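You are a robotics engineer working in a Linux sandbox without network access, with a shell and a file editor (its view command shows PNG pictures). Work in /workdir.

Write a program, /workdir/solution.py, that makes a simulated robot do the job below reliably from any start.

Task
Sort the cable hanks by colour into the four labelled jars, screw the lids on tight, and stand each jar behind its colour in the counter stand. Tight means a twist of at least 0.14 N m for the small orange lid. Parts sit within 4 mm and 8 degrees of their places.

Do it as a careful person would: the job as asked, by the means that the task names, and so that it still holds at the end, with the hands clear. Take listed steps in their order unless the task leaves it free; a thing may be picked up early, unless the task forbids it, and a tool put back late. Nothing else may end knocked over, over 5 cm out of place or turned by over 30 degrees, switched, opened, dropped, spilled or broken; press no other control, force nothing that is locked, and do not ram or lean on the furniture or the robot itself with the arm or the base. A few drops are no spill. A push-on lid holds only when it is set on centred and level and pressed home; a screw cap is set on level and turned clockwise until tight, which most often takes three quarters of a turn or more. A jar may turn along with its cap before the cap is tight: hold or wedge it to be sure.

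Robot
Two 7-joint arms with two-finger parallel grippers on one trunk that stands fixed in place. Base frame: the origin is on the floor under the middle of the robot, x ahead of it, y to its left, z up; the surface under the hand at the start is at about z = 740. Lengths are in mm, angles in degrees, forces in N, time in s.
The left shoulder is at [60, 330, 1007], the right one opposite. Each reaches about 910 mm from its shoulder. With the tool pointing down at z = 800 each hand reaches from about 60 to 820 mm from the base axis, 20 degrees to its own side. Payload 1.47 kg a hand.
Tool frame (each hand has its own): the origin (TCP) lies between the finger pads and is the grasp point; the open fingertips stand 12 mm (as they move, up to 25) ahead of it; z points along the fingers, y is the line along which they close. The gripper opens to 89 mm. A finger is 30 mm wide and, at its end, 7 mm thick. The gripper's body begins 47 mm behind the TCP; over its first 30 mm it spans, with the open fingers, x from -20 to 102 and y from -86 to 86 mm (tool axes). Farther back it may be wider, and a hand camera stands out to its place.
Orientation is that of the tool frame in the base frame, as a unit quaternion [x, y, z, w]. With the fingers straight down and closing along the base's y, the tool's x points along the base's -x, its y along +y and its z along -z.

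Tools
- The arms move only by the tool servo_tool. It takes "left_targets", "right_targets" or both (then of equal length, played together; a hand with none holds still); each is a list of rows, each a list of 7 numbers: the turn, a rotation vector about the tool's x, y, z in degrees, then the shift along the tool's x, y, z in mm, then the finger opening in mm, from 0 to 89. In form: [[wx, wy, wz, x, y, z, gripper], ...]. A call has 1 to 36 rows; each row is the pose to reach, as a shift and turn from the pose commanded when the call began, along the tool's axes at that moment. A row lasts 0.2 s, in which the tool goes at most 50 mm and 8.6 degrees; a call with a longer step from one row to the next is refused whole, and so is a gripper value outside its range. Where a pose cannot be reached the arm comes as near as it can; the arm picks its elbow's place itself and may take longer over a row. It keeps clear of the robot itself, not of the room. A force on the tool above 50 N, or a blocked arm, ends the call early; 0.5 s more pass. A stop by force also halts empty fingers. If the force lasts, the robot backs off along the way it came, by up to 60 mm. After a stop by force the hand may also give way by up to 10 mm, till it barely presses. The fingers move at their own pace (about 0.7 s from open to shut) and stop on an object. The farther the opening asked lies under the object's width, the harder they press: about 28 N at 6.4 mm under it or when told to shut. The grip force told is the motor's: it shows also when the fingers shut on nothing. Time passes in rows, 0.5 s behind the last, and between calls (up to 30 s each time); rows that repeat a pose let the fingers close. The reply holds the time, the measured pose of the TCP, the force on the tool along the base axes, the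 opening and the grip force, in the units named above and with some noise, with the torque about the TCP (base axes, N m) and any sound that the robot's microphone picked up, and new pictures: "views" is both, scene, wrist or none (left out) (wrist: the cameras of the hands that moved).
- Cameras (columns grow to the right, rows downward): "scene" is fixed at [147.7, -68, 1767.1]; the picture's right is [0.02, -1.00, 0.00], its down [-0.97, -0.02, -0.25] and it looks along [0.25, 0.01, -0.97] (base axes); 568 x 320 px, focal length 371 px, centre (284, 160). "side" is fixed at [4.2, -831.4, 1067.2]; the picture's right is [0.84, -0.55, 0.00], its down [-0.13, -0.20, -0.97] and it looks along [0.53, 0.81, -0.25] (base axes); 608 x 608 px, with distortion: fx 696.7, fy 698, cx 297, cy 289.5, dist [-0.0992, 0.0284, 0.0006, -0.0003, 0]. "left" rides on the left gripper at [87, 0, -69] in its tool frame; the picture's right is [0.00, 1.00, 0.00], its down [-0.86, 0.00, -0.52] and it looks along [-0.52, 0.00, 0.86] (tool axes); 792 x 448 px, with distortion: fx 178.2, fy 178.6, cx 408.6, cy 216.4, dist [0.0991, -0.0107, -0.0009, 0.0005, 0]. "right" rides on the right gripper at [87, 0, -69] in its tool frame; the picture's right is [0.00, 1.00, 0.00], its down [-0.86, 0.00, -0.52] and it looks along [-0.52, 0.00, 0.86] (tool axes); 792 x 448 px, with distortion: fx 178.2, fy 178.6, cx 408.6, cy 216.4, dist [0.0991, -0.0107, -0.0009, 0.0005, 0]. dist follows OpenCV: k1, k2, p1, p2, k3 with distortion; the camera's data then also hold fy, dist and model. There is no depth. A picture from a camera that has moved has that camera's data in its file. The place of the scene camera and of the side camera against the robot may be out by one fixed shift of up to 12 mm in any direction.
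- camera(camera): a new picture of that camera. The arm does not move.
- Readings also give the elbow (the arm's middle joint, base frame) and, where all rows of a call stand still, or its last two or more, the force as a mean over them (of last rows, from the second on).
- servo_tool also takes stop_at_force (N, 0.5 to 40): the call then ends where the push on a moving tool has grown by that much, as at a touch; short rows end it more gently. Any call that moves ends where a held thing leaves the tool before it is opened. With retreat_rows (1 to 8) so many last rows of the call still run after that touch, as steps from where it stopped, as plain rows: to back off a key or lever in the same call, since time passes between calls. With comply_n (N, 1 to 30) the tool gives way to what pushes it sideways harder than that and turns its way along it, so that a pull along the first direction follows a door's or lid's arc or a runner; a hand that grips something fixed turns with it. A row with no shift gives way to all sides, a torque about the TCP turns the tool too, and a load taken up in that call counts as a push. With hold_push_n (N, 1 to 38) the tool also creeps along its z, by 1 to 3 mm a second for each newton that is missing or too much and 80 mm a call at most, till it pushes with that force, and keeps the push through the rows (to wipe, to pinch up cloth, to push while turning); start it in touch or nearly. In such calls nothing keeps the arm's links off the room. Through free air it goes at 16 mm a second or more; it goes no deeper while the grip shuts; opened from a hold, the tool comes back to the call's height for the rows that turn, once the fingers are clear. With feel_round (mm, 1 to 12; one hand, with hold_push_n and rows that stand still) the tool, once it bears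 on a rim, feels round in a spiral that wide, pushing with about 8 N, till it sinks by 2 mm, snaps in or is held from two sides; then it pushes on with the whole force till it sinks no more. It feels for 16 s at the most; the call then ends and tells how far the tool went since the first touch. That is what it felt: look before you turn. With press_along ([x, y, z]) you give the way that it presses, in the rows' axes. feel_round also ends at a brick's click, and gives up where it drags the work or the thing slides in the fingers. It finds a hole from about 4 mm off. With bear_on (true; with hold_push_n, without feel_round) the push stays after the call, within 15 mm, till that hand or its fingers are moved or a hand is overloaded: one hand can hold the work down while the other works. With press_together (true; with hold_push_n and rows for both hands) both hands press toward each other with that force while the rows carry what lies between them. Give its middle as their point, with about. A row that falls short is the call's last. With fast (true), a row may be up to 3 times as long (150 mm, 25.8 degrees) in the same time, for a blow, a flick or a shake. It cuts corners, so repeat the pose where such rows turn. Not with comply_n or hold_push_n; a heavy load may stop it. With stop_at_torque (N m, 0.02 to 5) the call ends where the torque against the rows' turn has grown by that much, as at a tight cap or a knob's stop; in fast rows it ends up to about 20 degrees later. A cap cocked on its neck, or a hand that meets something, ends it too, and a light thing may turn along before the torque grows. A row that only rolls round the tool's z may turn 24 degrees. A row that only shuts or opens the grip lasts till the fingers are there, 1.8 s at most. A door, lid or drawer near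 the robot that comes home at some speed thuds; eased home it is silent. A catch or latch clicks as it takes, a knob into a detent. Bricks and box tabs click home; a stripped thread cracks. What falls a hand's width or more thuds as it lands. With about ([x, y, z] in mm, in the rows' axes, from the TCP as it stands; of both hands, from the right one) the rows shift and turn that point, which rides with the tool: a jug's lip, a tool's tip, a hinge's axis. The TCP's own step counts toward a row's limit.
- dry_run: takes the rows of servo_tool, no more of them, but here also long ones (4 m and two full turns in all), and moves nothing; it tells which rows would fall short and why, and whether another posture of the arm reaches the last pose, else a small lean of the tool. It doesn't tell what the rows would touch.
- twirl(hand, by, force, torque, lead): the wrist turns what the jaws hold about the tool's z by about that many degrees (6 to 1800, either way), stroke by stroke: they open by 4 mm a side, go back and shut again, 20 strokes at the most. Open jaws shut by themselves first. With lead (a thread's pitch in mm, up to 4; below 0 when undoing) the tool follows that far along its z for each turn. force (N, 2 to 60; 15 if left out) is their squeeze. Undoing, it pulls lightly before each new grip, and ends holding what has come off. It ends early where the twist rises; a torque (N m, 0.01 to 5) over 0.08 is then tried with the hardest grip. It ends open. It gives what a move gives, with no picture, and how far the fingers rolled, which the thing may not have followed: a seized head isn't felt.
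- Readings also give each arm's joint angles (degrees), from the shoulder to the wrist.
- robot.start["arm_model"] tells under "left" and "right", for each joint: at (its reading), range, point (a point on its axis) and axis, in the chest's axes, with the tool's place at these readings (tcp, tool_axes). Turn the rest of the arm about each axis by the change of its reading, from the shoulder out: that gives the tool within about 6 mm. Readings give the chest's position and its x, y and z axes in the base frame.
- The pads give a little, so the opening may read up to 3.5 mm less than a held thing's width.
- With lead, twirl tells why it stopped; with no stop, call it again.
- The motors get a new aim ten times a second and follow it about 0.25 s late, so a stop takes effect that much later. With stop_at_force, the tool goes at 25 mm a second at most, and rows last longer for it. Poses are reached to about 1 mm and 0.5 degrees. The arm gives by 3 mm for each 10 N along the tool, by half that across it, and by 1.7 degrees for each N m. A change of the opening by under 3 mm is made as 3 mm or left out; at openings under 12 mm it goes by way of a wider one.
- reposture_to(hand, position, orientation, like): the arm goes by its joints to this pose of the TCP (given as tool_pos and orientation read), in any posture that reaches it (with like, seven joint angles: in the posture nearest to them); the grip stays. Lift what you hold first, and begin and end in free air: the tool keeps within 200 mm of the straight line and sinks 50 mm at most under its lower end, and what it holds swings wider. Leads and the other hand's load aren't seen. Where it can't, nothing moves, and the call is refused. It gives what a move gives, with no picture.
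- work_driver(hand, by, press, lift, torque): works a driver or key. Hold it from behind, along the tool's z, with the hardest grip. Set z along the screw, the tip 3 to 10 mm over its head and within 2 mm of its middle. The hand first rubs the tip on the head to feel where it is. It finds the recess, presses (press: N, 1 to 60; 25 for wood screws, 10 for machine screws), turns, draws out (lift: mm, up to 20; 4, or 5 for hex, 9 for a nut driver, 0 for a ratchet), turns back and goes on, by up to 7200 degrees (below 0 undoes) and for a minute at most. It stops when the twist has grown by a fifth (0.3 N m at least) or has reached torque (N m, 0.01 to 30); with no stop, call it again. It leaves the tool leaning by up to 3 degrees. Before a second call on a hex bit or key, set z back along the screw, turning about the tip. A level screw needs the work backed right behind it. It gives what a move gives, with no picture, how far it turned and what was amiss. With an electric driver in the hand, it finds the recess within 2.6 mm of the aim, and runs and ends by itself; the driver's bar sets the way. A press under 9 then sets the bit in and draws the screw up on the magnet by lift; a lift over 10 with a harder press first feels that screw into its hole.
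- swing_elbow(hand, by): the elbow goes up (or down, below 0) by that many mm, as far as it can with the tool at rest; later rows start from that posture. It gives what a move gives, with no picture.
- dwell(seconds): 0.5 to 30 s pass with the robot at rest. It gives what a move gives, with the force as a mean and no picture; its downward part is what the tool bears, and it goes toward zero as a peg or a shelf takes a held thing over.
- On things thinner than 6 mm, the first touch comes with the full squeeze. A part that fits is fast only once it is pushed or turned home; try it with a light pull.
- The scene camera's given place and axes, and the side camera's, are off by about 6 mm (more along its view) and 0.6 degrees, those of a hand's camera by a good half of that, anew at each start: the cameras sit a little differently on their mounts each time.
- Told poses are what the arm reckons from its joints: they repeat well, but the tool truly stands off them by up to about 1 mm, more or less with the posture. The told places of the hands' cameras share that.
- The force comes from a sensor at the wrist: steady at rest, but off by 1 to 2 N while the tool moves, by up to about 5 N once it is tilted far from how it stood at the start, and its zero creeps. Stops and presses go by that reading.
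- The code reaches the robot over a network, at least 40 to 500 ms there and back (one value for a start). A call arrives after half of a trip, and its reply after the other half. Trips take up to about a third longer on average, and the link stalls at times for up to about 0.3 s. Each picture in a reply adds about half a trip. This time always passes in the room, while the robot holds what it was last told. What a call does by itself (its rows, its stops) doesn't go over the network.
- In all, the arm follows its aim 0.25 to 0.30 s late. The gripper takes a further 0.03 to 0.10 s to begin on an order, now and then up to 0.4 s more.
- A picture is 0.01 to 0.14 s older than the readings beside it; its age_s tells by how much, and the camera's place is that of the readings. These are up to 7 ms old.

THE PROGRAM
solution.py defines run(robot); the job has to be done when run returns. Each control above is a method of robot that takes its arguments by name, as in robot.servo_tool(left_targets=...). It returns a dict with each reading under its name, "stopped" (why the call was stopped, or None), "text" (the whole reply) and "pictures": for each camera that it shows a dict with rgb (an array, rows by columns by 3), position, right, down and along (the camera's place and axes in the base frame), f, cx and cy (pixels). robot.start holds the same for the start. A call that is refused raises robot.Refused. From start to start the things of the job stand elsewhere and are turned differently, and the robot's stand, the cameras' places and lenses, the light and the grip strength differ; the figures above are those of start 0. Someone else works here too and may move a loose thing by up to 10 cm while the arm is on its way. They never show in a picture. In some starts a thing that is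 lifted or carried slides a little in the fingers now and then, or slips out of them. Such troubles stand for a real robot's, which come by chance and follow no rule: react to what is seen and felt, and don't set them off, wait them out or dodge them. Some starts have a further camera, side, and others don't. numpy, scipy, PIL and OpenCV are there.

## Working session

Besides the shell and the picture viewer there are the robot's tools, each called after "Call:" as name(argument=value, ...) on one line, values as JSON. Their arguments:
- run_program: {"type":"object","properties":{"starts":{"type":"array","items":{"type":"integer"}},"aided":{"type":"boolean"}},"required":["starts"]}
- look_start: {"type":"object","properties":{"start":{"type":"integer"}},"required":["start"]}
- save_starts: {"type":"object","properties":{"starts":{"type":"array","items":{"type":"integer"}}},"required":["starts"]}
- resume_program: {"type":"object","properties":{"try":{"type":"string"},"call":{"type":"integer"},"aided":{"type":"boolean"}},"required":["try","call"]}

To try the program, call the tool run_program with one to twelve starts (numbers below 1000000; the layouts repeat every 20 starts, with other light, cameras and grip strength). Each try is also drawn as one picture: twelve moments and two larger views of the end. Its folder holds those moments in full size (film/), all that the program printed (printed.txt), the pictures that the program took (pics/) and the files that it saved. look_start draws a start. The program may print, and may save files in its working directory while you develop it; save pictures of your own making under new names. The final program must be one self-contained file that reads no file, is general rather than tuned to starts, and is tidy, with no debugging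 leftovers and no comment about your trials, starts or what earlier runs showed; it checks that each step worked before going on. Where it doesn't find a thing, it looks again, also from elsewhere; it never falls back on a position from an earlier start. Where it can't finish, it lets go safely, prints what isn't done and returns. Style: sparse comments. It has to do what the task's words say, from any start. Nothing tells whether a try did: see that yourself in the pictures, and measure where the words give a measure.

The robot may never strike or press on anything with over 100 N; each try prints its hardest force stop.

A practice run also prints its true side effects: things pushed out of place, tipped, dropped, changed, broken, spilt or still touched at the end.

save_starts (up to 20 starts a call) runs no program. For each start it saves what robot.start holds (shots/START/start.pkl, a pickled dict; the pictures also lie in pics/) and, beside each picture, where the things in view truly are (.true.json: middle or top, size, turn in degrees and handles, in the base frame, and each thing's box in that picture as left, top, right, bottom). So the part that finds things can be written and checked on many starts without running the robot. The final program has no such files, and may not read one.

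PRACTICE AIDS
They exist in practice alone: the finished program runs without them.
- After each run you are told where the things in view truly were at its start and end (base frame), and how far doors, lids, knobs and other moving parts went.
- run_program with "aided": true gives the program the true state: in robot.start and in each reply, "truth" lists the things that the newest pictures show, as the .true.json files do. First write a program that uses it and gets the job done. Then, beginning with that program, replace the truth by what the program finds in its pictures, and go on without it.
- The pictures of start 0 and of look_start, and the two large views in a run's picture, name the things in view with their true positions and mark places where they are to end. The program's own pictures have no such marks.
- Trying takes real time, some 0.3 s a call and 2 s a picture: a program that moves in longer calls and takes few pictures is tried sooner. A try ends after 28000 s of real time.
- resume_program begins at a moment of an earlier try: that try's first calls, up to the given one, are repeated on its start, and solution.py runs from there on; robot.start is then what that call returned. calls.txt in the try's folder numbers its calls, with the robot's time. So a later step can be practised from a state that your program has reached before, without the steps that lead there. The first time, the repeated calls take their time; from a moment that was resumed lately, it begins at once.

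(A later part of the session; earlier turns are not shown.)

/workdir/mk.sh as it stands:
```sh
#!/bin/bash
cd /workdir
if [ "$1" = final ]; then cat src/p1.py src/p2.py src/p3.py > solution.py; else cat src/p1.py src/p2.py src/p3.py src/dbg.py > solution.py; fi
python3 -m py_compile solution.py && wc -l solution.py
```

```bash
cd /workdir; cat src/p3.py
```

```text
class Job:
    STATIONS = ((-110, 150), (-190, 290), (-50, 300), (-210, 60))
    HANK_GRIP_ALONG, HANK_GRIP_HEIGHT, HANK_BELOW_GRIP, HANK_HOVER = 45.0, 30.0, 18.0, JAR_RIM + 130
    HOLD_HEIGHT, HOLD_TILT, HOLD_AHEAD = MAT + 67, 80.0, 6.0
    SCREW_HEIGHT, STROKE, THREAD_PITCH, TIGHT = JAR_RIM + 10, 90.0, 3.3, 0.22

    def __init__(self, robot):
        self.rig = Rig(robot)
        self.world, self.arms, self.eyes = self.rig.world, self.rig.arms, Eyes(self.rig)
        self.setbacks, self.patience, self.surveyed, self.dice = 0, 24, False, np.random.default_rng(0)

    def run(self):
        world, jars = self.world, self.world.jars.values()
        self.find_bench()
        if not self.persist(self.sort_hank, lambda: not world.hanks and min(j.hanks for j in jars) >= HANKS_PER_JAR):
            if world.hanks or len(world.standing()) < len(COLOURS):
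                return
        if self.persist(self.cap_jar, lambda: all(jar.tight for jar in jars)):
            self.persist(self.stand_jar, lambda: all(jar.placed for jar in jars))

    def find_bench(self):
        robot = self.rig.robot
        pictures = robot.start['pictures'].values()
        for arm in self.arms:
            arm.go(at_height(arm.pose, max(arm.pose[2], TRAVEL + 70)))
        for shift in (0, -70, 140, 70):
            if self.eyes.orient(pictures):
                break
            for arm in self.arms:
                arm.go(arm.pose + (shift, 0, 0, 0, 0))
            pictures = [robot.camera(camera=name)['pictures'][name] for name in ('left', 'right', 'scene')]
        else:
            self.world.stand = None
            raise Trouble('the stand was not found')
        for arm in self.arms:
            arm.unwind()

    def persist(self, step, finished):
        """Repeats a step until a fresh survey shows it finished, recovering from trouble on the way."""
        self.setbacks = 0
        for _ in range(40):
            try:
                if self.setbacks:
                    self.recover()
                elif not self.world.holes or finished() and not self.surveyed:
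                    self.survey()
                if finished():
                    return True
                self.surveyed = False
                step()
                self.setbacks = 0
            except Trouble as trouble:
                print(f'Setback: {trouble}.')
                self.setbacks, self.patience = self.setbacks + 1, self.patience - 1
                if self.setbacks > 5 or self.patience < 0:
                    break
        return False

    def recover(self):
        self.withdraw()
        for arm in self.arms:
            if arm.load and (self.setbacks > 2 or isinstance(arm.load.thing, Jar)):
                self.put_back(arm)
        self.survey()

    def withdraw(self):
        """Takes both hands clear, the one that holds a jar from the side last."""
        for arm in sorted(self.arms, key=lambda a: a.pose[4]):
            if not arm.load and not arm.opening:
                arm.fingers(min(89, arm.read('gripper_width') + 14))
            arm.rest()

    def put_back(self, arm):
        origin = arm.load.origin
        arm.go(*arm.routes([[at_height(origin, origin[2] + 25)]], REST)[0])
        arm.go(origin, touch=3, step=5)
        self.let_go(arm, min(89, arm.read('gripper_width') + 16))
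        arm.rest()

    def finish(self):
        if self.world.stand is None:
            return
        for _ in range(3):
            with suppress(Trouble):
                self.withdraw()
                for arm in self.arms:
                    if arm.load:
                        self.put_back(arm)
                break

    def report(self):
        for jar in self.world.jars.values():
            if jar.hanks < HANKS_PER_JAR or any(hank.colour == jar.colour for hank in self.world.hanks):
                print(f'Not done: not all {jar.colour} hanks are known to be in their jar.')
            if not jar.tight:
                print(f'Not done: the lid of the {jar.colour} jar is not tight.')
            if not jar.placed:
                print(f'Not done: the {jar.colour} jar is not in the stand.')

    def survey(self):
        """Each hand turns on the spot over its half of the bench; after setbacks it also looks from elsewhere."""
        shots = []
        for arm in self.arms:
            shots += self.sweep(arm, self.STATIONS[0])
            if self.setbacks > 1:
                with suppress(OutOfReach):
                    shots += self.sweep(arm, self.STATIONS[1 + (self.setbacks - 2) % 3])
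        self.eyes.take_stock(shots)
        if not self.world.holes:
            raise Trouble('the labels of the stand could not be read')
        if len(self.world.standing()) < len(COLOURS):
            raise Trouble('a jar is missing')
        self.surveyed = True

    def sweep(self, arm, station):
        ahead, aside, swing = grid((0, 30, 60), (-40, 0, 40), (-135, 135, -105, 105, -60, 60)).T
        spots = self.world.at(np.c_[station[0] + ahead, arm.side * (station[1] + aside)])[:, None]
        goals = make_pose(spots, TRAVEL + 35, arm.radial(spots) + np.outer(swing, np.linspace(-1, 1, 4)))
        _, _, path = self.choose(goals, 89, [arm], cost=(ahead + abs(aside) - 2 * abs(swing) + 270) / 40)
        shots = []
        for leg in (path[:4], *path[4:, None]):
            arm.go(*leg)
            shots.append(self.eyes.shoot(arm))
        return shots

    def variety(self, count):
        """Random costs that make a retry differ from the attempt before it."""
        return self.dice.uniform(0, 0.5 * max(self.setbacks - 1, 0), count)

    def choose(self, goals, opening, arms=None, cost=0.0, **options):
        """The arm, the index and the path that best reach one of several lists of goals."""
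        place, cost = goals[0, :, :2], cost + self.variety(len(goals))
        for arm in arms or sorted((a for a in self.arms if not a.load), key=lambda a: length(place - a.shoulder).max()):
            arm.other.rest()
            score, index, path = arm.plan(goals, opening, cost=cost, **options)
            if score < -2.5 and not arm.resting():
                arm.rest()
                score, index, path = arm.plan(goals, opening, cost=cost, **options)
            if np.isfinite(score):
                return arm, index, path
        raise OutOfReach(f'no arm has a clear way to {place[-1].round()}')

    def grasp(self, arm, pose, widths, thing):
        arm.go(at_height(pose, pose[2] + 32))
        if arm.go(pose, touch=6, step=5) and arm.pose[2] > pose[2] + (9 if isinstance(thing, Hank) else 4):
            raise Trouble(f'the {arm.name} hand met something on its way down')
        if not widths[0] < arm.fingers(0) < widths[1]:
            raise Trouble(f'the {arm.name} hand did not close on what it reached for')
        arm.load = Load(thing, pose.copy())

    def let_go(self, arm, opening):
        arm.load = None
        arm.fingers(opening)

    def sort_hank(self):
        world, loaded = self.world, [arm for arm in self.arms if arm.load]
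        if not loaded and not world.hanks:
            raise Trouble('a hank is missing')
        busy = max(self.arms, key=lambda arm: length(arm.pose - arm.rest_pose()))
        if loaded:
            hank = loaded[0].load.thing
        else:
            order = [(busy.side * v < 0, -u) for u, v in (world.offset(hank.xy) for hank in world.hanks)]
            hank = world.hanks[sorted(range(len(order)), key=order.__getitem__)[self.setbacks // 2 % len(order)]]
        try:
            self.put_hank(loaded[0] if loaded else self.take_hank(hank))
        except OutOfReach:
            self.make_room(world.jars[hank.colour].xy if any(arm.load for arm in self.arms) else hank.xy)

    def hank_grasp(self, hank, heading, tilt):
        """The fingers take the hank near its end and lean over it, so that it can be swung to hang straight down."""
        heading = heading + wrap(2 * (hank.heading - heading)) / 2
        xy = hank.xy + self.HANK_GRIP_ALONG * unit(heading)
        floor = max(self.world.floor(spot) for spot in np.reshape(xy, (-1, 2)))
        return make_pose(xy, floor + self.HANK_GRIP_HEIGHT, heading, tilt)

    def take_hank(self, hank):
        turn, tilt = grid((0, 180), (-35, -25, -15)).T
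        goals = self.hank_grasp(hank, hank.heading + turn, tilt)[:, None]
        arm, _, path = self.choose(goals, 48, but=hank.xy, cost=(tilt + 35) / 20)
        arm.go(*path[:-1], at_height(path[-1], JAR_RIM + 60), opening=48)
        self.eyes.see_hank(arm, hank)
        self.grasp(arm, self.hank_grasp(hank, *path[-1, 3:]), (10, 36), hank)
        self.world.hanks.remove(hank)
        arm.go(at_height(arm.pose, TRAVEL))
        return arm

    def put_hank(self, arm):
        hank, origin = arm.load.thing, arm.load.origin
        jar = self.world.jars[hank.colour]
        headings, tilts = grid(np.arange(-180, 180, 12), (15, 35)).T

        def entry(heading, z, aside=(0, 0)):
            offset = (aside[0] - self.HANK_BELOW_GRIP) * unit(heading) + aside[1] * unit(heading + 90)
            return make_pose(jar.xy + offset, z, heading, origin[4] + 90)

        low = JAR_RIM + 32
        goals = [looking_down(jar.xy, headings, tilts), entry(headings, self.HANK_HOVER), entry(headings, low)]
        _, _, path = self.choose(np.stack(goals, 1), 48, [arm], tilts / 40, but=jar.xy, height=TRAVEL + 15)
        arm.go(*path[:4])
        self.eyes.see_jar(arm, jar)
        heading = path[-1, 3]
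        for aside in ((0, 0), (9, 0), (-9, 0), (0, 7), (0, -7), (18, 0), (-18, 0)):
            arm.go(entry(heading, self.HANK_HOVER, aside))
            if not arm.go(entry(heading, low, aside), touch=2.5, step=5) or arm.pose[2] < low + 8:
                break
            arm.go(at_height(arm.pose, self.HANK_HOVER))
        else:
            raise Trouble(f'the hank does not go into the {jar.colour} jar')
        self.let_go(arm, 48)
        jar.hanks += 1
        arm.go(at_height(arm.pose, TRAVEL))

    def cap_jar(self):
        for arm in self.arms:
            arm.rest()
        loaded = [arm for arm in self.arms if arm.load]
        turners = loaded or [arm for arm in self.arms if self.world.lids and np.isfinite(self.best_lid(arm)[0])]
        pairs = [(jar, arm.other) for jar in self.world.standing() for arm in self.arms
                 if not jar.tight and (arm in turners if jar.lid is None else not loaded)]
        if not pairs:
            if not self.world.lids:
                raise Trouble('a lid is missing')
            return self.make_room(self.world.lids[0][:2])
        jar, holder = self.prepare_hold(pairs)
        arm = holder.other
        if jar.lid is None and not arm.load:
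            self.take_lid(arm)
        heading = self.hold_jar(holder, jar)
        self.screw(arm, jar, self.seat_lid(arm, jar, heading + self.STROKE / 2))
        arm.fingers(76)
        arm.rest()
        holder.fingers(80)
        holder.rest()

    def prepare_hold(self, pairs):
        """Chooses a jar and the hand that holds it. A jar that stands awkwardly is shifted first."""
        options = [self.best_hold(jar, holder, jar.xy[None]) for jar, holder in pairs]
        if max(option[0] for option in options) < -2.2:
            options += [self.best_hold(jar, holder, self.free_spots(jar)) for jar, holder in pairs]
        for score, jar, holder, spot, _ in sorted(options, key=lambda option: -option[0]):
            if np.isfinite(score):
                with suppress(OutOfReach):
                    if length(spot - jar.xy) > 1:
                        self.shift_jar(jar, spot)
                    return jar, holder
        raise OutOfReach('no jar can be held for its lid')

    def hold_goals(self, spot, heading):
        place = spot - self.HOLD_AHEAD * unit(heading)
        return np.stack([looking_down(spot, heading, 15), make_pose(place, TRAVEL, heading, self.HOLD_TILT),
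                         make_pose(place, self.HOLD_HEIGHT, heading, self.HOLD_TILT)], -2)

    def best_hold(self, jar, holder, spots):
        """How this hand best holds the jar at one of the spots while the other one turns its lid."""
        turner = holder.other
        index, swing = grid(range(len(spots)), np.r_[-100:-29:12, 30:101:12]).T
        spots = spots[index.astype(int)]
        heading, way = holder.radial(spots) + swing, length(spots - jar.xy)
        scores, links = holder.rate(holder.routes(self.hold_goals(spots, heading)), 80, jar.xy)
        scores -= way / 200 + 0.5 * (way > 1) + self.variety(len(way))
        fit = np.flatnonzero(np.isfinite(scores))
        if len(fit):
            first, last = heading[fit] + self.STROKE / 2, heading[fit] - self.STROKE / 2
            goals = [looking_down(spots[fit], first, 0), make_pose(spots[fit], JAR_RIM + 70, first),
                     make_pose(spots[fit], self.SCREW_HEIGHT, first), make_pose(spots[fit], self.SCREW_HEIGHT, last)]
            scores[fit] += turner.rate(turner.routes(np.stack(goals, 1), TRAVEL + 20), 70, jar.xy, links[fit])[0]
        best = np.argmax(scores)
        return scores[best], jar, holder, spots[best], heading[best]

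    def lid_grasp(self, top, heading):
        return make_pose(top[:2], max(top[2] + 7, self.world.floor(top) + 22), heading)

    def best_lid(self, arm):
        headings = np.arange(-180.0, 180, 20)
        plans = [(*arm.plan(self.lid_grasp(lid, headings)[:, None], 78, but=lid,
                            cost=length(lid[:2] - arm.shoulder) / 100 + self.variety(len(headings))), lid)
                 for lid in self.world.lids]
        return max(plans, key=lambda plan: plan[0])

    def take_lid(self, arm):
        score, _, path, lid = self.best_lid(arm)
        if not np.isfinite(score):
            raise OutOfReach(f'the {arm.name} arm reaches no lid')
        arm.go(*path[:-1], at_height(path[-1], lid[2] + 110), opening=78)
        top, _ = self.eyes.see_lid(arm, lid)
        self.grasp(arm, self.lid_grasp(lifted(top[:2], lid[2]), path[-1, 3]), (54, 62), 'lid')
        self.world.lids = [other for other in self.world.lids if other is not lid]
        arm.rest()

    def hold_jar(self, holder, jar):
        """Grips a jar from the side where it stands. Gives the hand's heading."""
        score, *_, heading = self.best_hold(jar, holder, jar.xy[None])
        if not np.isfinite(score):
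            raise OutOfReach(f'the {holder.name} hand cannot hold the {jar.colour} jar')
        path = holder.routes(self.hold_goals(jar.xy, heading)[None])[0]
        holder.go(*path[:4], opening=80)
        self.eyes.see_jar(holder, jar)
        _, above, pose = self.hold_goals(jar.xy, path[-1, 3])
        holder.go(above, at_height(pose, JAR_RIM + 30))
        holder.go(pose, step=15)
        if not 48 < holder.fingers(0) < 58:
            raise Trouble(f'the fingers did not close on the {jar.colour} jar')
        return heading

    def seat_lid(self, arm, jar, heading):
        """Gets the lid to sit level on the jar's thread. Gives the pose from which to turn it."""
        path = arm.routes([[looking_down(jar.xy, heading, 0)]], TRAVEL + 20)[0]
        heading = path[-1, 3]
        arm.go(*path)
        self.eyes.see_jar(arm, jar)
        for _ in range(3):
            if arm.load:
                pose = self.level_load(arm, make_pose(jar.xy, JAR_RIM + 60, heading), LID_HEIGHT)
                pose[2] += JAR_RIM
                self.insert(arm, pose, JAR_RIM, 8, 1.2)
                self.let_go(arm, 72)
                jar.lid, jar.turned = lifted(jar.xy, JAR_RIM + 8), 0.0
            else:
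                arm.go(make_pose(jar.xy, JAR_RIM + 70, heading), make_pose(jar.xy, JAR_RIM + 35, heading), opening=72)
            top, axis = self.eyes.see_lid(arm, lifted(jar.xy, jar.lid[2]))
            if jar.turned > 90 or top[2] < JAR_RIM + 11 and length(axis[:2]) < 0.08:
                return make_pose(top[:2], self.SCREW_HEIGHT, heading)
            self.grasp(arm, self.lid_grasp(top, heading), (54, 62), 'lid')
        raise Trouble(f'the lid does not sit level on the {jar.colour} jar')

    def level_load(self, arm, pose, height):
        """Measures how the load with a lid on top sits in the fingers.

        Gives the pose that holds it upright over the place of the given pose, with its bottom at a height of zero.
        """
        aim, pose = pose[:2].copy(), pose.copy()
        for _ in range(3):
            arm.go(pose)
            top, axis = self.eyes.see_lid(arm, arm.pose[:3] + (0, 0, 6 if height > LID_HEIGHT else -6))
            lean = np.degrees(axis[:2] @ unit(pose[3]))
            if abs(lean) < 2.5:
                break
            pose[4] += lean
        pose[:3] = arm.pose[:3] + lifted(aim, height) - top
        return pose

    def insert(self, arm, pose, edge, depth, stride):
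        """Lowers the load into place from the pose in which it would rest on an edge.

        Where it catches, the torque tells on which side, and the next try is a stride toward that side.
        """
        pose, above, sunk, last = pose.copy(), pose[2] + 4, pose[2] - 0.7 * depth, np.zeros(2)
        for _ in range(12):
            arm.settle(at_height(pose, above), step=20)
            idle = arm.feel()
            arm.go(at_height(pose, pose[2] - depth - 6), touch=3, step=3)
            if arm.pose[2] > sunk:
                force, torque = arm.feel(hold_push_n=5, press_along=(-arm.rotation[2]).tolist()) - idle
            if arm.pose[2] <= sunk:
                arm.go(at_height(arm.pose, pose[2] - depth - 6), touch=3, step=3)
                return
            side = unit(bearing((edge - arm.pose[2]) * force[:2] + 1000 * np.array([-torque[1], torque[0]])))
            if side @ last < -0.3:
                stride *= 0.7
            pose[:2], last = pose[:2] + stride * side, side
            arm.go(at_height(arm.pose, above))
        raise Trouble(f'what the {arm.name} hand holds does not go into its place')

    def screw(self, arm, jar, start):
        """Turns the lid stroke by stroke until it binds, then by small steps until the twist shows it tight."""
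        binding, torque = False, 0.0
        for _ in range(11):
            arm.fingers(69)
            arm.servo([[0, 0, part * (arm.pose[3] - start[3]) / 4, 0, 0, 0, 69] for part in range(1, 5)])
            arm.go(start)
            idle = arm.read('ft_torque')[2]
            if not 54 < arm.fingers(0) < 62:
                raise Trouble(f'the fingers did not close on the lid of the {jar.colour} jar')
            binding = binding or self.twist(arm, self.STROKE, 0.8, stop_at_torque=0.1)
            for _ in range(15 * bool(binding)):
                if torque >= self.TIGHT or start[3] - arm.pose[3] > self.STROKE + 5:
                    break
                self.twist(arm, 3, 0)
                torque = min(arm.read('ft_torque')[2], arm.feel()[1, 2]) - idle
            binding = binding and not 0 < abs(torque) < 0.06
            jar.turned += start[3] - arm.pose[3]
            if torque >= self.TIGHT:
                break
        else:
            raise Trouble(f'the lid of the {jar.colour} jar does not tighten')
        if jar.turned < 180:
            self.twist(arm, arm.pose[3] - start[3], 0)
            jar.turned = 0.0
            raise Trouble(f'the lid of the {jar.colour} jar binds too early')
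        jar.tight, jar.lid = True, lifted(jar.xy, CAPPED_TOP)

    def twist(self, arm, angle, push, **options):
        """Turns the lid clockwise, following its thread."""
        angles = np.linspace(0, angle, int(abs(angle) / 9.5) + 2)[1:]
        return arm.servo([[0, 0, a, 0, 0, push + self.THREAD_PITCH * a / 360, 0] for a in angles], **options)

    def free_spots(self, jar):
        spots = self.world.at(grid(np.arange(-225, -79, 20), np.arange(-250, 251, 25)))
        room = self.world.clearance(lifted(spots, MAT), self.world.posts(jar.xy) + (0, 0, 20, 0))
        return np.vstack([jar.xy, spots[room > JAR_RADIUS + 14]])

    def make_room(self, place):
        """Shifts the jar nearest to a place that no hand gets at, to an open spot toward the middle."""
        world = self.world
        jar = min((jar for jar in world.standing() if not jar.placed), key=lambda j: length(j.xy - place))
        spots = self.free_spots(jar)
        spots = spots[length(spots - place) > length(jar.xy - place) + 50]
        room = np.minimum(world.clearance(lifted(spots, MAT), world.posts(jar.xy)), 80)
        costs = 0.2 * np.abs(world.offset(spots)[:, 1]) + 0.1 * length(spots - jar.xy) - room
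        for spot in spots[np.argsort(costs)][:12:2]:
            with suppress(OutOfReach):
                return self.shift_jar(jar, spot)
        raise OutOfReach(f'the {jar.colour} jar cannot be moved out of the way')

    def lane(self, jar, target, lift):
        """A waypoint and a lift that take a jar to the target clear of the other things."""
        world = self.world
        vias = np.vstack([(jar.xy + target) / 2, world.at(grid(np.arange(-250, 1, 15), np.arange(-300, 301, 15)))])
        part = np.linspace(0, 1, 25)[:, None, None]
        track = np.concatenate([jar.xy + part * (vias - jar.xy), target + part * (vias - target)])
        posts = world.posts(jar.xy)
        for height in (lift, max(lift, STAND_TOP - MAT + 10)):
            tall = posts[posts[:, 3] > MAT + height - 3]
            room = (length(track[:, :, None] - tall[:, :2]) - tall[:, 2]).min(2) - LID_RADIUS
            if height < STAND_TOP - MAT:
                room = np.minimum(room, world.clearance(lifted(track, MAT), []) - LID_RADIUS)
            need = min(14, room[[0, 25]].min() - 1)
            cost = np.where(room.min(0) > need, length(vias - jar.xy) + length(vias - target), np.inf)
            if np.isfinite(cost.min()):
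                return vias[np.argmin(cost)], height
        return vias[0], PLACED_TOP - MAT + 12

    def fetch_jar(self, jar, target, lift):
        """Takes a jar from above and carries it low to the target. Gives the arm."""
        grip = JAR_RIM - 18 if jar.lid is None else max(jar.lid[2] - 6, JAR_RIM - 3)
        via, height = self.lane(jar, target, lift)
        first, turn, tilt = grid(np.arange(-180, 180, 20), (-60, -30, 0, 30, 60), (0, 15, 30)).T
        stops = [(jar.xy, JAR_RIM + 70 - grip, 0), (jar.xy, 0, 0), (jar.xy, height, 0), (via, height, 0.5),
                 (target, height, 1), (target, lift, 1), (target, 0, 1)]
        goals = [make_pose(xy, grip + up, first + part * turn, tilt) for xy, up, part in stops]
        goals = np.stack([looking_down(jar.xy, first, tilt), *goals], 1)
        arm, _, path = self.choose(goals, 72, but=jar.xy, cost=tilt / 40)
        arm.go(*path[:4], opening=76)
        self.eyes.see_jar(arm, jar)
        path[4:7, :2] = jar.xy
        arm.go(path[4])
        self.grasp(arm, path[5], (48, 62), jar)
        arm.go(*path[6:-1], step=25)
        return arm

    def shift_jar(self, jar, spot):
        arm = self.fetch_jar(jar, spot, 6)
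        arm.go(at_height(arm.pose, arm.load.origin[2] - 3), touch=3, step=3)
        jar.xy = arm.pose[:2]
        self.let_go(arm, 76)
        arm.rest()

    def stand_jar(self):
        world = self.world
        waiting = sorted((jar for jar in world.standing() if not jar.placed),
                         key=lambda jar: length(world.offset(jar.xy) - world.holes[jar.colour]))
        jar = waiting[self.setbacks // 2 % len(waiting)]
        hole = world.at(world.holes[jar.colour])
        try:
            arm = self.fetch_jar(jar, hole, STAND_TOP - MAT + 10)
        except OutOfReach:
            return self.make_room(jar.xy)
        pose = self.level_load(arm, make_pose(hole, *arm.pose[2:]), CAPPED_TOP - MAT)
        pose[2] += STAND_TOP
        self.insert(arm, pose, STAND_TOP, STAND_TOP - STAND_FLOOR, -2.0)
        self.let_go(arm, 72)
        jar.xy, jar.lid, jar.placed = hole, lifted(hole, PLACED_TOP), True
        arm.go(at_height(arm.pose, TRAVEL), step=30)


def run(robot):
    job = Job(robot)
    try:
        job.run()
    except Trouble as trouble:
        print(f'Stopped: {trouble}.')
    job.finish()
    job.report()
```

```bash
cd /workdir; cat src/dbg.py
```

```text
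# ---- development hooks
import pickle as _pk, time as _tm, traceback as _tb, builtins as _bi
_LOG = open('log.txt', 'w')
def log(*a): _bi.print(*a, file=_LOG, flush=True)
def print(*a): log('PRINT', *a); _bi.print(*a)
def _f(v, n=0): return '[' + ' '.join(f'{x:.{n}f}' for x in np.ravel(v)) + ']'
class _Limit(Exception): pass
_LIMIT = 1400
_n = [0]; _prev = {}; _T = [[]]
def _who(k=3):
    return '/'.join([f.name for f in _tb.extract_stack()[:-2] if f.name[0] not in '_<' and f.name not in ('run', 'run_path', 'persist', 'servo', 'call', 'look', 'main')][-k:])
def _track(T, arm):
    _T[0] = T
    for t in T:
        old = _prev.get(t['name'], [])
        if old and min(np.linalg.norm(np.array(t['centre']) - o['centre']) + abs(t['tilt'] - o['tilt']) / 2 for o in old) > 1.9:
            rel = (np.array(t['centre']) - arm.read('tool_pos')) @ arm.rotation
            log('      >', t['name'], _f(t['centre'], 1), 'yaw', t['yaw'], 'tilt', t['tilt'], 'rel', _f(rel))
    for nme in {t['name'] for t in T}:
        new = [t for t in T if t['name'] == nme]
        _prev[nme] = new + [o for o in _prev.get(nme, []) if min(np.linalg.norm(np.array(t['centre']) - o['centre']) for t in new) > 3][:max(0, (4 if 'lid' in nme else 2 if 'hank' in nme else 1) - len(new))]
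_call = Rig.call
def _dcall(self, name, **k):
    _n[0] += 1
    try: out = _call(self, name, **k)
    except Trouble as e: log('REFUSED', e); raise
    r = self.state
    if r['time'] > _LIMIT: log('TIME LIMIT'); raise _Limit()
    arm = [a for a in self.arms if a.name + '_targets' in k or k.get('hand') == a.name][0]
    extra = [l[:170] for l in r['text'].split('\n') if not l.startswith(('time', 'left_', 'right_', 'chest', 'left joints', 'right joints', 'hardest', 'stops so far'))]
    log(f"{_n[0]} t{r['time']:.1f}", _who(), arm.name[0], _f(arm.pose, 1), 'q', _f(arm.read('joint angles')), 'F', _f(arm.read('force'), 1), 'T', _f(arm.read('ft_torque'), 2), 'w', arm.read('gripper_width'), extra or '')
    _track(r.get('truth', []), arm)
    return out
Rig.call = _dcall
class _Robot:
    def __init__(s, robot): s.real = robot; s.last = None
    def __getattr__(s, k): return getattr(s.real, k)
    def camera(s, camera):
        _n[0] += 1; s.last = s.real.camera(camera=camera); return s.last
_shoot = Eyes.shoot
def _dshoot(self, arm):
    out = _shoot(self, arm); r = self.rig.robot.last; tag = _who(2).replace('/', '-')
    st = {k: v for k, v in self.rig.state.items() if k not in ('pictures', 'text', 'arm_model', 'truth')}
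    _pk.dump(dict(pic=dict(out[1]), truth=r.get('truth'), state=st, cam=arm.name, tag=tag, load=bool(arm.load), mount=self.mounts[arm], grey=self.greys[arm]), open(f'{_n[0]:03d}_{tag}_{arm.name}.pkl', 'wb'))
    log(f"{_n[0]} t{r.get('time', 0):.1f} PIC", tag, arm.name[0]); _track(r.get('truth', []), arm)
    return out
Eyes.shoot = _dshoot
def _near(word, p):
    ts = [t for k, v in _prev.items() if word in k for t in v]
    return min(ts, key=lambda t: length(np.array(t['centre'])[:len(p)] - p)) if ts else dict(centre=[0, 0, 0], yaw=0, tilt=0, name='none')
def _stock(w):
    log('   STAND', _f(w.stand, 1), f'{w.angle:.2f}', {c: h[1] for c, h in w.holes.items()})
    log('   JARS', *[c + ' MISSING' if j.xy is None else c + _f(j.xy, 1) + ('' if not _prev else ('' if c in _near('jar', j.xy)['name'] else '!!') + _f(j.xy - _near('jar', j.xy)['centre'][:2], 1)) + ('' if j.lid is None else f'L{j.lid[2]:.0f}') + 'P' * bool(j.placed) for c, j in w.jars.items()])
    log('   LIDS', *[_f(l - _near('lid', l)['centre'] - (0, 0, 8 * bool(_prev)), 1) for l in w.lids])
    log('   HANKS', len(w.hanks), *[h.colour[0] + ('' if not _prev or h.colour in _near('hank', h.xy)['name'] else '!!') + _f(h.xy - _near('hank', h.xy)['centre'][:2], 1) + '%.0f' % (wrap(2 * (h.heading - _near('hank', h.xy)['yaw'])) / 2) for h in w.hanks])
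def _wrap(cls, name, after):
    old = getattr(cls, name)
    def _new(self, *a, **k):
        t0 = _tm.process_time(); out = old(self, *a, **k); after(self, out, _tm.process_time() - t0, *a, **k); return out
    setattr(cls, name, _new)
_wrap(Eyes, 'take_stock', lambda s, o, dt, shots: (log(f'   STOCK {dt:.1f}s mounts', *[_f(m, 1) for m in s.mounts.values()], *[_f(g) for g in s.greys.values()]), _stock(s.world)))
_wrap(Eyes, 'see_hank', lambda s, o, dt, arm, h: log('   SEE hank', _f(h.xy, 1), f'{h.heading:.0f}', 'err', _f(h.xy - _near('hank', h.xy)['centre'][:2], 1), '%.1f' % (wrap(2 * (h.heading - _near('hank', h.xy)['yaw'])) / 2)))
_wrap(Eyes, 'see_lid', lambda s, o, dt, arm, *a, **k: log('   SEE lid', _f(o[0], 1), 'axis', _f(np.degrees(o[1][:2]), 1), 'err', _f(o[0] - 8 * o[1] - _near('lid', o[0])['centre'], 1), 'true tilt', _near('lid', o[0])['tilt']))
_wrap(Eyes, 'see_jar', lambda s, o, dt, arm, j: log('   SEE jar', j.colour, _f(j.xy, 1), 'err', _f(j.xy - _near('jar', j.xy)['centre'][:2], 1)))
_wrap(Job, 'prepare_hold', lambda s, o, dt, *a: log(f'   HOLD {dt:.1f}s', o[0].colour, o[1].name))
_wrap(Job, 'screw', lambda s, o, dt, arm, jar, *a: log('   SCREWED', jar.colour, round(jar.turned), _near('lid', jar.lid)['centre']))
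_run = run
def run(robot):
    st = dict(robot.start); _pk.dump(st, open('start.pkl', 'wb'))
    for t in st.get('truth', []): _prev.setdefault(t['name'], []).append(t)
    try: _run(_Robot(robot))
    except _Limit: print('time limit')
    except Exception: log(_tb.format_exc()); raise
    log('END cpu', round(_tm.process_time()))
```

```bash
cd /workdir; ./mk.sh; cat lg.sh; ls runs
```

```text
1375 solution.py
#!/bin/bash
# usage: lg.sh run from to [width]
awk -v a=$2 -v b=$3 '/^[0-9]+ t/{n=$1} n>=a&&n<=b' runs/$1/log.txt | sed 's/ cable hank/ hank/; s/ labelled jar/ jar/; s/small orange //; s/cap_jar\///; s/sort_hank\///; s/stand_jar\///' | cut -c1-${4:-260}
002_start1
003_start0
004_start0
005_start0
006_start0
007_start0
008_start0
009_start0
010_start101
010_start102
010_start103
010_start104
010_start107
010_start112
011_start200
011_start201
011_start207
011_start212
012_start220
012_start223
012_start226
012_start229
```

Call:
run_program(starts=[242,245,248,251], aided=true)

```text
start 242: the program ran to its end; ended at 1049 s after 566 calls; force stops 0; side effects: none; picture: runs/014_start242/film.png
truly, at the start (base frame, mm): white labelled jar middle [523.0, -110.0, 818.0], turned -90.0 degrees; white cable hank middle [494.0, 405.0, 762.0], turned 94.0 degrees; white cable hank middle [556.0, -235.0, 762.0], turned 94.0 degrees; pink labelled jar middle [523.0, 280.0, 818.0], turned -65.0 degrees; pink cable hank middle [370.0, 405.0, 762.0], turned 94.0 degrees; pink cable hank middle [432.0, -235.0, 762.0], turned 94.0 degrees; green labelled jar middle [468.0, -15.0, 818.0], turned -40.0 degrees; green cable hank middle [556.0, 405.0, 762.0], turned 94.0 degrees; green cable hank middle [370.0, -235.0, 762.0], turned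 94.0 degrees; blue labelled jar middle [468.0, 185.0, 818.0], turned -15.0 degrees; blue cable hank middle [432.0, 405.0, 762.0], turned 94.0 degrees; blue cable hank middle [494.0, -235.0, 762.0], turned 94.0 degrees; small orange lid middle [369.0, 231.0, 756.0], turned 165.0 degrees; small orange lid middle [378.0, 130.0, 756.0], turned 120.0 degrees; small orange lid middle [378.0, 40.0, 756.0], turned 150.0 degrees; small orange lid middle [378.0, -50.0, 756.0], turned 180.0 degrees
truly, at the end (base frame, mm): white labelled jar middle [599.0, 200.0, 826.0], turned -134.0 degrees; white cable hank middle [610.0, 205.0, 815.0], turned -150.0 degrees; white cable hank middle [597.0, 193.0, 817.0], turned -120.0 degrees; pink labelled jar middle [599.0, 124.0, 826.0], turned -5.0 degrees; pink cable hank middle [595.0, 135.0, 814.0], turned 67.0 degrees; pink cable hank middle [597.0, 119.0, 816.0], turned 118.0 degrees; green labelled jar middle [597.0, 48.0, 826.0], turned -71.0 degrees; green cable hank middle [590.0, 50.0, 816.0], turned 14.0 degrees; green cable hank middle [604.0, 56.0, 816.0], turned 34.0 degrees; blue labelled jar middle [598.0, -28.0, 826.0], turned 44.0 degrees; blue cable hank middle [597.0, -39.0, 815.0], turned 94.0 degrees; blue cable hank middle [595.0, -22.0, 817.0], turned 124.0 degrees; small orange lid middle [598.0, -28.0, 891.0], turned 162.0 degrees; small orange lid middle [597.0, 48.0, 891.0], turned -106.0 degrees; small orange lid middle [599.0, 124.0, 891.0], turned -71.0 degrees; small orange lid middle [599.0, 200.0, 891.0], turned 41.0 degrees
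Setback: the right hand did not close on what it reached for.

start 245: the program ran to its end; ended at 928 s after 518 calls; force stops 0; side effects: none; picture: runs/014_start245/film.png
truly, at the start (base frame, mm): white labelled jar middle [523.0, -210.0, 818.0], turned -90.0 degrees; white cable hank middle [494.0, 305.0, 762.0], turned 94.0 degrees; white cable hank middle [556.0, -335.0, 762.0], turned 94.0 degrees; pink labelled jar middle [523.0, 180.0, 818.0], turned -65.0 degrees; pink cable hank middle [370.0, 305.0, 762.0], turned 94.0 degrees; pink cable hank middle [432.0, -335.0, 762.0], turned 94.0 degrees; green labelled jar middle [486.0, -115.0, 818.0], turned 88.0 degrees; green cable hank middle [556.0, 305.0, 762.0], turned 94.0 degrees; green cable hank middle [370.0, -335.0, 762.0], turned 94.0 degrees; blue labelled jar middle [468.0, 85.0, 818.0], turned -15.0 degrees; blue cable hank middle [432.0, 305.0, 762.0], turned 94.0 degrees; blue cable hank middle [494.0, -335.0, 762.0], turned 94.0 degrees; small orange lid middle [378.0, 120.0, 756.0], turned 90.0 degrees; small orange lid middle [378.0, 30.0, 756.0], turned 120.0 degrees; small orange lid middle [378.0, -60.0, 756.0], turned 150.0 degrees; small orange lid middle [378.0, -150.0, 756.0], turned -180.0 degrees
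truly, at the end (base frame, mm): white labelled jar middle [597.0, 101.0, 826.0], turned -150.0 degrees; white cable hank middle [609.0, 97.0, 816.0], turned -11.0 degrees; white cable hank middle [594.0, 95.0, 817.0], turned 172.0 degrees; pink labelled jar middle [599.0, 22.0, 826.0], turned -95.0 degrees; pink cable hank middle [609.0, 22.0, 814.0], turned -44.0 degrees; pink cable hank middle [595.0, 29.0, 815.0], turned -40.0 degrees; green labelled jar middle [597.0, -52.0, 826.0], turned 57.0 degrees; green cable hank middle [607.0, -45.0, 816.0], turned 45.0 degrees; green cable hank middle [602.0, -60.0, 816.0], turned -136.0 degrees; blue labelled jar middle [597.0, -128.0, 826.0], turned 44.0 degrees; blue cable hank middle [597.0, -133.0, 815.0], turned 97.0 degrees; blue cable hank middle [592.0, -119.0, 815.0], turned -58.0 degrees; small orange lid middle [597.0, -128.0, 891.0], turned -115.0 degrees; small orange lid middle [599.0, 22.0, 891.0], turned 130.0 degrees; small orange lid middle [597.0, 101.0, 891.0], turned -31.0 degrees; small orange lid middle [598.0, -52.0, 891.0], turned 70.0 degrees

start 248: the program ran to its end; ended at 1085 s after 601 calls; force stops 0; side effects: none; picture: runs/014_start248/film.png
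truly, at the start (base frame, mm): white labelled jar middle [458.0, -146.0, 818.0], turned 87.0 degrees; white cable hank middle [444.0, 355.0, 762.0], turned 94.0 degrees; white cable hank middle [506.0, -285.0, 762.0], turned 94.0 degrees; pink labelled jar middle [473.0, 230.0, 818.0], turned -65.0 degrees; pink cable hank middle [320.0, 355.0, 762.0], turned 94.0 degrees; pink cable hank middle [382.0, -285.0, 762.0], turned 94.0 degrees; green labelled jar middle [418.0, -65.0, 818.0], turned -40.0 degrees; green cable hank middle [506.0, 355.0, 762.0], turned 94.0 degrees; green cable hank middle [320.0, -285.0, 762.0], turned 94.0 degrees; blue labelled jar middle [427.0, 126.0, 818.0], turned 164.0 degrees; blue cable hank middle [382.0, 355.0, 762.0], turned 94.0 degrees; blue cable hank middle [444.0, -285.0, 762.0], turned 94.0 degrees; small orange lid middle [328.0, 170.0, 756.0], turned 90.0 degrees; small orange lid middle [328.0, 80.0, 756.0], turned 120.0 degrees; small orange lid middle [328.0, -10.0, 756.0], turned 150.0 degrees; small orange lid middle [328.0, -100.0, 756.0], turned -180.0 degrees
truly, at the end (base frame, mm): white labelled jar middle [550.0, 149.0, 826.0], turned 47.0 degrees; white cable hank middle [549.0, 159.0, 816.0], turned -119.0 degrees; white cable hank middle [553.0, 141.0, 817.0], turned -113.0 degrees; pink labelled jar middle [550.0, 72.0, 826.0], turned -94.0 degrees; pink cable hank middle [543.0, 77.0, 815.0], turned -33.0 degrees; pink cable hank middle [560.0, 74.0, 817.0], turned -39.0 degrees; green labelled jar middle [548.0, -2.0, 826.0], turned -71.0 degrees; green cable hank middle [549.0, -13.0, 816.0], turned 61.0 degrees; green cable hank middle [549.0, 3.0, 816.0], turned -54.0 degrees; blue labelled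 jar middle [550.0, -79.0, 826.0], turned 133.0 degrees; blue cable hank middle [549.0, -65.0, 816.0], turned 115.0 degrees; blue cable hank middle [554.0, -83.0, 814.0], turned -86.0 degrees; small orange lid middle [550.0, 72.0, 891.0], turned -163.0 degrees; small orange lid middle [550.0, -79.0, 891.0], turned -177.0 degrees; small orange lid middle [550.0, 149.0, 891.0], turned -36.0 degrees; small orange lid middle [548.0, -2.0, 891.0], turned -60.0 degrees
Setback: the lid is not where it was.
Setback: the lid is not where it was.

start 251: the program ran to its end; ended at 883 s after 523 calls; force stops 0; side effects: none; picture: runs/014_start251/film.png
truly, at the start (base frame, mm): white labelled jar middle [573.0, -310.0, 818.0], turned -90.0 degrees; white cable hank middle [544.0, 205.0, 762.0], turned 94.0 degrees; white cable hank middle [606.0, -435.0, 762.0], turned 94.0 degrees; pink labelled jar middle [573.0, 80.0, 818.0], turned -65.0 degrees; pink cable hank middle [420.0, 205.0, 762.0], turned 94.0 degrees; pink cable hank middle [482.0, -435.0, 762.0], turned 94.0 degrees; green labelled jar middle [518.0, -215.0, 818.0], turned -40.0 degrees; green cable hank middle [606.0, 205.0, 762.0], turned 94.0 degrees; green cable hank middle [420.0, -435.0, 762.0], turned 94.0 degrees; blue labelled jar middle [518.0, -15.0, 818.0], turned -15.0 degrees; blue cable hank middle [482.0, 205.0, 762.0], turned 94.0 degrees; blue cable hank middle [544.0, -435.0, 762.0], turned 94.0 degrees; small orange lid middle [428.0, 20.0, 756.0], turned 90.0 degrees; small orange lid middle [428.0, -70.0, 756.0], turned 120.0 degrees; small orange lid middle [428.0, -160.0, 756.0], turned 150.0 degrees; small orange lid middle [428.0, -250.0, 756.0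], turned 180.0 degrees
truly, at the end (base frame, mm): white labelled jar middle [650.0, -1.0, 826.0], turned -60.0 degrees; white cable hank middle [646.0, 1.0, 815.0], turned -11.0 degrees; white cable hank middle [658.0, -9.0, 815.0], turned 136.0 degrees; pink labelled jar middle [649.0, -78.0, 826.0], turned -67.0 degrees; pink cable hank middle [652.0, -78.0, 815.0], turned 84.0 degrees; pink cable hank middle [637.0, -71.0, 816.0], turned 0.0 degrees; green labelled jar middle [649.0, -152.0, 826.0], turned -65.0 degrees; green cable hank middle [646.0, -141.0, 815.0], turned -75.0 degrees; green cable hank middle [654.0, -156.0, 816.0], turned -61.0 degrees; blue labelled jar middle [649.0, -229.0, 826.0], turned 43.0 degrees; blue cable hank middle [636.0, -225.0, 816.0], turned 169.0 degrees; blue cable hank middle [654.0, -227.0, 815.0], turned -39.0 degrees; small orange lid middle [649.0, -78.0, 891.0], turned 78.0 degrees; small orange lid middle [649.0, -229.0, 891.0], turned -148.0 degrees; small orange lid middle [649.0, -152.0, 891.0], turned -35.0 degrees; small orange lid middle [650.0, -1.0, 891.0], turned -107.0 degrees
```

```bash
cd /workdir; for s in 242 245 248 251; do echo == $s; grep -E 'PRINT|STOCK|JARS|LIDS|HANKS|HOLD|SCREWED|leant|blocked|short|END' runs/014_start$s/log.txt | cut -c1-240; cat runs/014_start$s/printed.txt; done
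```

```text
== 242
   STOCK 7.5s mounts [-1.0 -2.0 1.8 -0.2 -0.2 -0.3] [2.8 -0.2 -3.9 0.4 0.2 -0.1] [60 61 63] [59 59 60]
   JARS white[522.5 -109.7][-0.5 0.3] pink[522.8 279.7][-0.2 -0.3] green[468.1 -15.1][0.1 -0.1] blue[468.7 184.7][0.7 -0.3]
   LIDS [-0.2 -0.8 -2.1] [0.4 0.2 -2.5] [0.1 -0.1 -2.4] [0.3 -0.4 -1.5]
   HANKS 8 b[0.3 -1.6]-2 p[1.2 -1.6]-2 p[1.1 -4.1]-2 b[0.6 -4.0]-2 g[1.7 -1.5]-2 w[-0.5 -1.5]-1 w[-0.2 -3.7]-1 g[-0.5 -3.4]-0
   STOCK 2.8s mounts [-1.0 -2.0 1.8 -0.2 -0.2 -0.3] [2.8 -0.2 -3.9 0.4 0.2 -0.1] [60 61 63] [59 59 60]
   JARS white[520.6 -116.7][-0.4 0.3] pink[523.0 279.7][0.0 -0.3] green[468.1 -15.2][0.1 -0.2] blue[468.7 184.6][0.7 -0.4]
   LIDS [-0.3 -0.5 -2.5] [0.5 -0.1 -2.2] [0.3 0.1 -2.1] [0.3 -0.2 -1.8]
   HANKS 0
   HOLD 0.5s white left
   SCREWED white 451 [521.0, -118.0, 883.0]
   HOLD 0.4s green left
PRINT Setback: the right hand did not close on what it reached for.
   STOCK 2.9s mounts [-1.0 -2.0 1.8 -0.2 -0.2 -0.3] [2.8 -0.2 -3.9 0.4 0.2 -0.1] [60 61 63] [59 59 60]
   JARS white[521.0 -116.9][-0.0 0.1]L889 pink[523.0 279.7][0.0 -0.3] green[467.9 -15.2][-0.1 -0.2] blue[468.7 184.6][0.7 -0.4]
   LIDS [0.5 -0.2 -2.2] [-0.2 -0.8 -2.2] [0.0 -0.5 -1.7]
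   HANKS 0
   HOLD 0.4s green left
   SCREWED green 449 [469.0, -16.0, 883.0]
   HOLD 0.3s blue right
   SCREWED blue 448 [469.0, 184.0, 883.0]
   HOLD 4.0s pink right
   SCREWED pink 445 [453.0, 310.0, 883.0]
   STOCK 3.8s mounts [-1.0 -2.0 1.8 -0.2 -0.2 -0.3] [2.8 -0.2 -3.9 0.4 0.2 -0.1] [60 61 63] [59 59 60]
   JARS white[521.2 -116.8][0.2 0.2]L889 pink[452.0 309.2][0.0 -0.8]L889 green[375.0 134.8][1.0 -1.2]L889 blue[467.8 184.6][0.8 -0.4]L890
   LIDS
   HANKS 0
   STOCK 3.6s mounts [-1.0 -2.0 1.8 -0.2 -0.2 -0.3] [2.8 -0.2 -3.9 0.4 0.2 -0.1] [60 61 63] [59 59 60]
   JARS white[600.5 200.4][1.5 0.4]L895P pink[599.6 124.9][0.6 0.9]L895P green[597.9 47.7][0.9 -0.3]L895P blue[598.3 -28.2][0.3 -0.2]L895P
   LIDS
   HANKS 0
END cpu 41
Setback: the right hand did not close on what it reached for.
== 245
   STOCK 7.6s mounts [-1.8 -2.8 5.3 0.1 -0.1 0.2] [2.5 -0.3 0.8 0.2 0.2 0.0] [66 61 58] [64 59 54]
   JARS white[523.2 -210.3][0.2 -0.3] pink[522.4 181.0][-0.6 1.0] green[486.5 -115.5][0.5 -0.5] blue[468.4 86.0][0.4 1.0]
   LIDS [0.2 -0.2 -0.1] [1.0 -0.2 -0.2] [1.1 0.6 -1.1] [0.8 -0.6 -1.7]
   HANKS 8 p[2.4 -2.5]-2 b[1.4 -2.6]-2 g[3.7 -2.5]-2 w[0.5 -2.6]-2 p[1.4 -3.2]-2 b[1.5 -2.9]-2 w[-0.3 -2.5]-1 g[-0.9 -2.1]-0
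   STOCK 2.7s mounts [-1.8 -2.8 5.3 0.1 -0.1 0.2] [2.5 -0.3 0.8 0.2 0.2 0.0] [66 61 58] [64 59 54]
   JARS white[523.1 -210.6][0.1 -0.6] pink[522.9 180.9][-0.1 0.9] green[486.7 -116.0][0.7 -1.0] blue[468.2 85.8][0.2 0.8]
   LIDS [1.1 -0.2 -0.2] [0.2 -0.3 -1.1] [0.8 0.1 -1.0] [1.0 0.2 -1.0]
   HANKS 0
   HOLD 0.5s pink right
   SCREWED pink 450 [523.0, 179.0, 883.0]
   HOLD 0.4s green left
   SCREWED green 446 [486.0, -116.0, 883.0]
   HOLD 0.3s blue right
   SCREWED blue 445 [468.0, 84.0, 883.0]
   HOLD 0.1s white left
   SCREWED white 444 [524.0, -211.0, 883.0]
   STOCK 3.3s mounts [-1.8 -2.8 5.3 0.1 -0.1 0.2] [2.5 -0.3 0.8 0.2 0.2 0.0] [66 61 58] [64 59 54]
   JARS white[522.7 -209.8][-0.3 0.2]L891 pink[522.5 179.6][-0.5 -0.4]L890 green[486.7 -116.3][0.7 -0.3]L891 blue[467.9 85.5][-0.1 0.5]L891
   LIDS
   HANKS 0
497 t883.0 choose/rest/go r [595.8 97.4 988.0 -60.1 -0.5] q [48 69 -88 18 82 108 89] F [1.4 -0.6 0.7] T [0.09 0.21 0.00] w 72.4 ['right hand out of reach, approached as far as the arm can: row 1 (row 1: the arm is stretched; short by 25.0 m
   STOCK 3.6s mounts [-1.8 -2.8 5.3 0.1 -0.1 0.2] [2.5 -0.3 0.8 0.2 0.2 0.0] [66 61 58] [64 59 54]
   JARS white[597.3 101.6][0.3 0.6]L895P pink[599.8 22.5][0.8 0.5]L894P green[599.1 -52.1][2.1 -0.1]L894P blue[598.2 -128.3][1.2 -0.3]L895P
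   LIDS
   HANKS 0
END cpu 32
== 248
   STOCK 7.6s mounts [3.2 0.5 8.3 -0.3 -0.2 0.1] [2.0 -1.4 7.2 -0.2 -0.2 -0.2] [87 81 77] [74 69 63]
   JARS white[458.6 -145.6][0.6 0.4] pink[471.1 230.4][-1.9 0.4] green[418.3 -65.0][0.3 0.0] blue[426.0 126.6][-1.0 0.6]
   LIDS [0.2 -0.3 0.3] [-0.6 -1.0 0.7] [-0.2 -0.3 -0.1]
   HANKS 8 p[2.9 -2.5]-2 b[2.2 -2.2]-2 b[-1.4 -3.4]-2 p[-0.4 -4.1]-2 g[4.4 -2.6]-2 w[1.1 -1.8]-1 w[-1.7 -3.2]-2 g[-2.9 -2.6]-1
   STOCK 2.8s mounts [3.2 0.5 8.3 -0.3 -0.2 0.1] [2.0 -1.4 7.2 -0.2 -0.2 -0.2] [87 81 77] [74 69 63]
   JARS white[454.4 -152.4][0.4 -0.4] pink[473.4 229.8][-1.6 -0.2] green[418.9 -64.8][-0.1 0.2] blue[428.4 126.4][-0.6 0.4]
   LIDS [0.2 -1.0 0.6] [-0.5 -0.1 0.2] [0.3 0.2 -0.3] [0.2 -0.2 -0.1]
   HANKS 0
   HOLD 0.6s white left
   SCREWED white 450 [454.0, -153.0, 883.0]
   HOLD 0.4s blue right
   SCREWED blue 446 [429.0, 125.0, 883.0]
   HOLD 0.2s green left
   SCREWED green 450 [419.0, -66.0, 883.0]
   HOLD 3.7s pink right
   SCREWED pink 447 [465.0, 284.0, 883.0]
   STOCK 3.9s mounts [3.2 0.5 8.3 -0.3 -0.2 0.1] [2.0 -1.4 7.2 -0.2 -0.2 -0.2] [87 81 77] [74 69 63]
   JARS white[455.0 -151.7][1.0 1.3]L891 pink[462.4 284.0][-1.6 -1.0]L890 green[418.5 -65.5][0.5 0.5]L892 blue[428.2 125.7][-0.8 -0.3]L892
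   LIDS
   HANKS 0
PRINT Setback: the lid is not where it was.
   STOCK 3.8s mounts [3.2 0.5 8.3 -0.3 -0.2 0.1] [2.0 -1.4 7.2 -0.2 -0.2 -0.2] [87 81 77] [74 69 63]
   JARS white[454.7 -151.4][0.7 1.6]L891 pink[461.2 284.0][-1.8 -1.0]L890 green[549.0 -1.5][1.0 0.5]L895P blue[428.1 125.7][-0.9 -0.3]L892
   LIDS
   HANKS 0
PRINT Setback: the lid is not where it was.
   STOCK 7.2s mounts [3.2 0.5 8.3 -0.3 -0.2 0.1] [2.0 -1.4 7.2 -0.2 -0.2 -0.2] [87 81 77] [74 69 63]
   JARS white[454.0 -152.7][-0.0 0.3]L891 pink[460.4 283.2][-2.6 -0.8]L891 green[549.1 -0.7][1.1 1.3]L895P blue[427.9 126.7][-1.1 0.7]L892
   LIDS
   HANKS 0
   STOCK 3.6s mounts [3.2 0.5 8.3 -0.3 -0.2 0.1] [2.0 -1.4 7.2 -0.2 -0.2 -0.2] [87 81 77] [74 69 63]
   JARS white[549.2 150.0][-0.8 1.0]L895P pink[550.9 73.3][0.9 1.3]L895P green[548.9 -0.6][0.9 1.4]L894P blue[551.1 -78.7][1.1 0.3]L895P
   LIDS
   HANKS 0
END cpu 51
Setback: the lid is not where it was.
Setback: the lid is not where it was.
== 251
   STOCK 6.9s mounts [1.2 -1.2 1.6 -0.2 -0.3 0.3] [-0.2 -3.1 -4.4 0.1 0.1 -0.1] [72 69 68] [76 71 68]
   JARS white[573.2 -309.9][0.2 0.1] pink[573.0 79.0][0.0 -1.0] green[519.0 -215.4][1.0 -0.4] blue[518.9 -15.7][0.9 -0.7]
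   LIDS [1.4 -0.2 -0.8] [1.4 -0.4 -1.0] [1.7 -1.3 -0.8] [1.4 -0.3 -0.7]
   HANKS 8 p[2.4 -5.2]-2 b[1.6 -4.8]-2 b[2.4 -2.4]-2 p[3.1 -2.0]-2 g[7.3 -1.6]-2 w[0.4 -2.5]-1 w[0.9 -4.7]-2 g[0.3 -4.4]-1
   STOCK 2.7s mounts [1.2 -1.2 1.6 -0.2 -0.3 0.3] [-0.2 -3.1 -4.4 0.1 0.1 -0.1] [72 69 68] [76 71 68]
   JARS white[573.9 -310.2][0.9 -0.2] pink[573.3 79.1][0.3 -0.9] green[517.7 -217.3][0.7 -0.3] blue[519.3 -16.1][0.3 -1.1]
   LIDS [1.8 -0.2 -0.9] [1.4 -0.6 -1.0] [1.8 -1.4 -0.6] [1.7 -0.6 0.2]
   HANKS 0
   HOLD 0.5s pink right
   SCREWED pink 451 [572.0, 78.0, 883.0]
   HOLD 0.3s blue right
   SCREWED blue 445 [519.0, -17.0, 883.0]
   HOLD 0.2s green left
   SCREWED green 446 [517.0, -217.0, 883.0]
   HOLD 2.0s white left
   SCREWED white 444 [484.0, -115.0, 883.0]
   STOCK 3.7s mounts [1.2 -1.2 1.6 -0.2 -0.3 0.3] [-0.2 -3.1 -4.4 0.1 0.1 -0.1] [72 69 68] [76 71 68]
   JARS white[485.0 -114.6][2.0 -0.6]L890 pink[572.1 77.2][0.1 -1.8]L890 green[517.6 -217.6][0.6 -0.6]L890 blue[519.9 -16.3][1.9 -0.3]L892
   LIDS
   HANKS 0
   STOCK 3.6s mounts [1.2 -1.2 1.6 -0.2 -0.3 0.3] [-0.2 -3.1 -4.4 0.1 0.1 -0.1] [72 69 68] [76 71 68]
   JARS white[650.4 -1.2][0.4 -0.2]L895P pink[649.6 -77.8][0.6 0.2]L895P green[650.4 -152.5][1.4 -0.5]L894P blue[650.6 -230.4][1.6 -1.4]L895P
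   LIDS
   HANKS 0
END cpu 33
```

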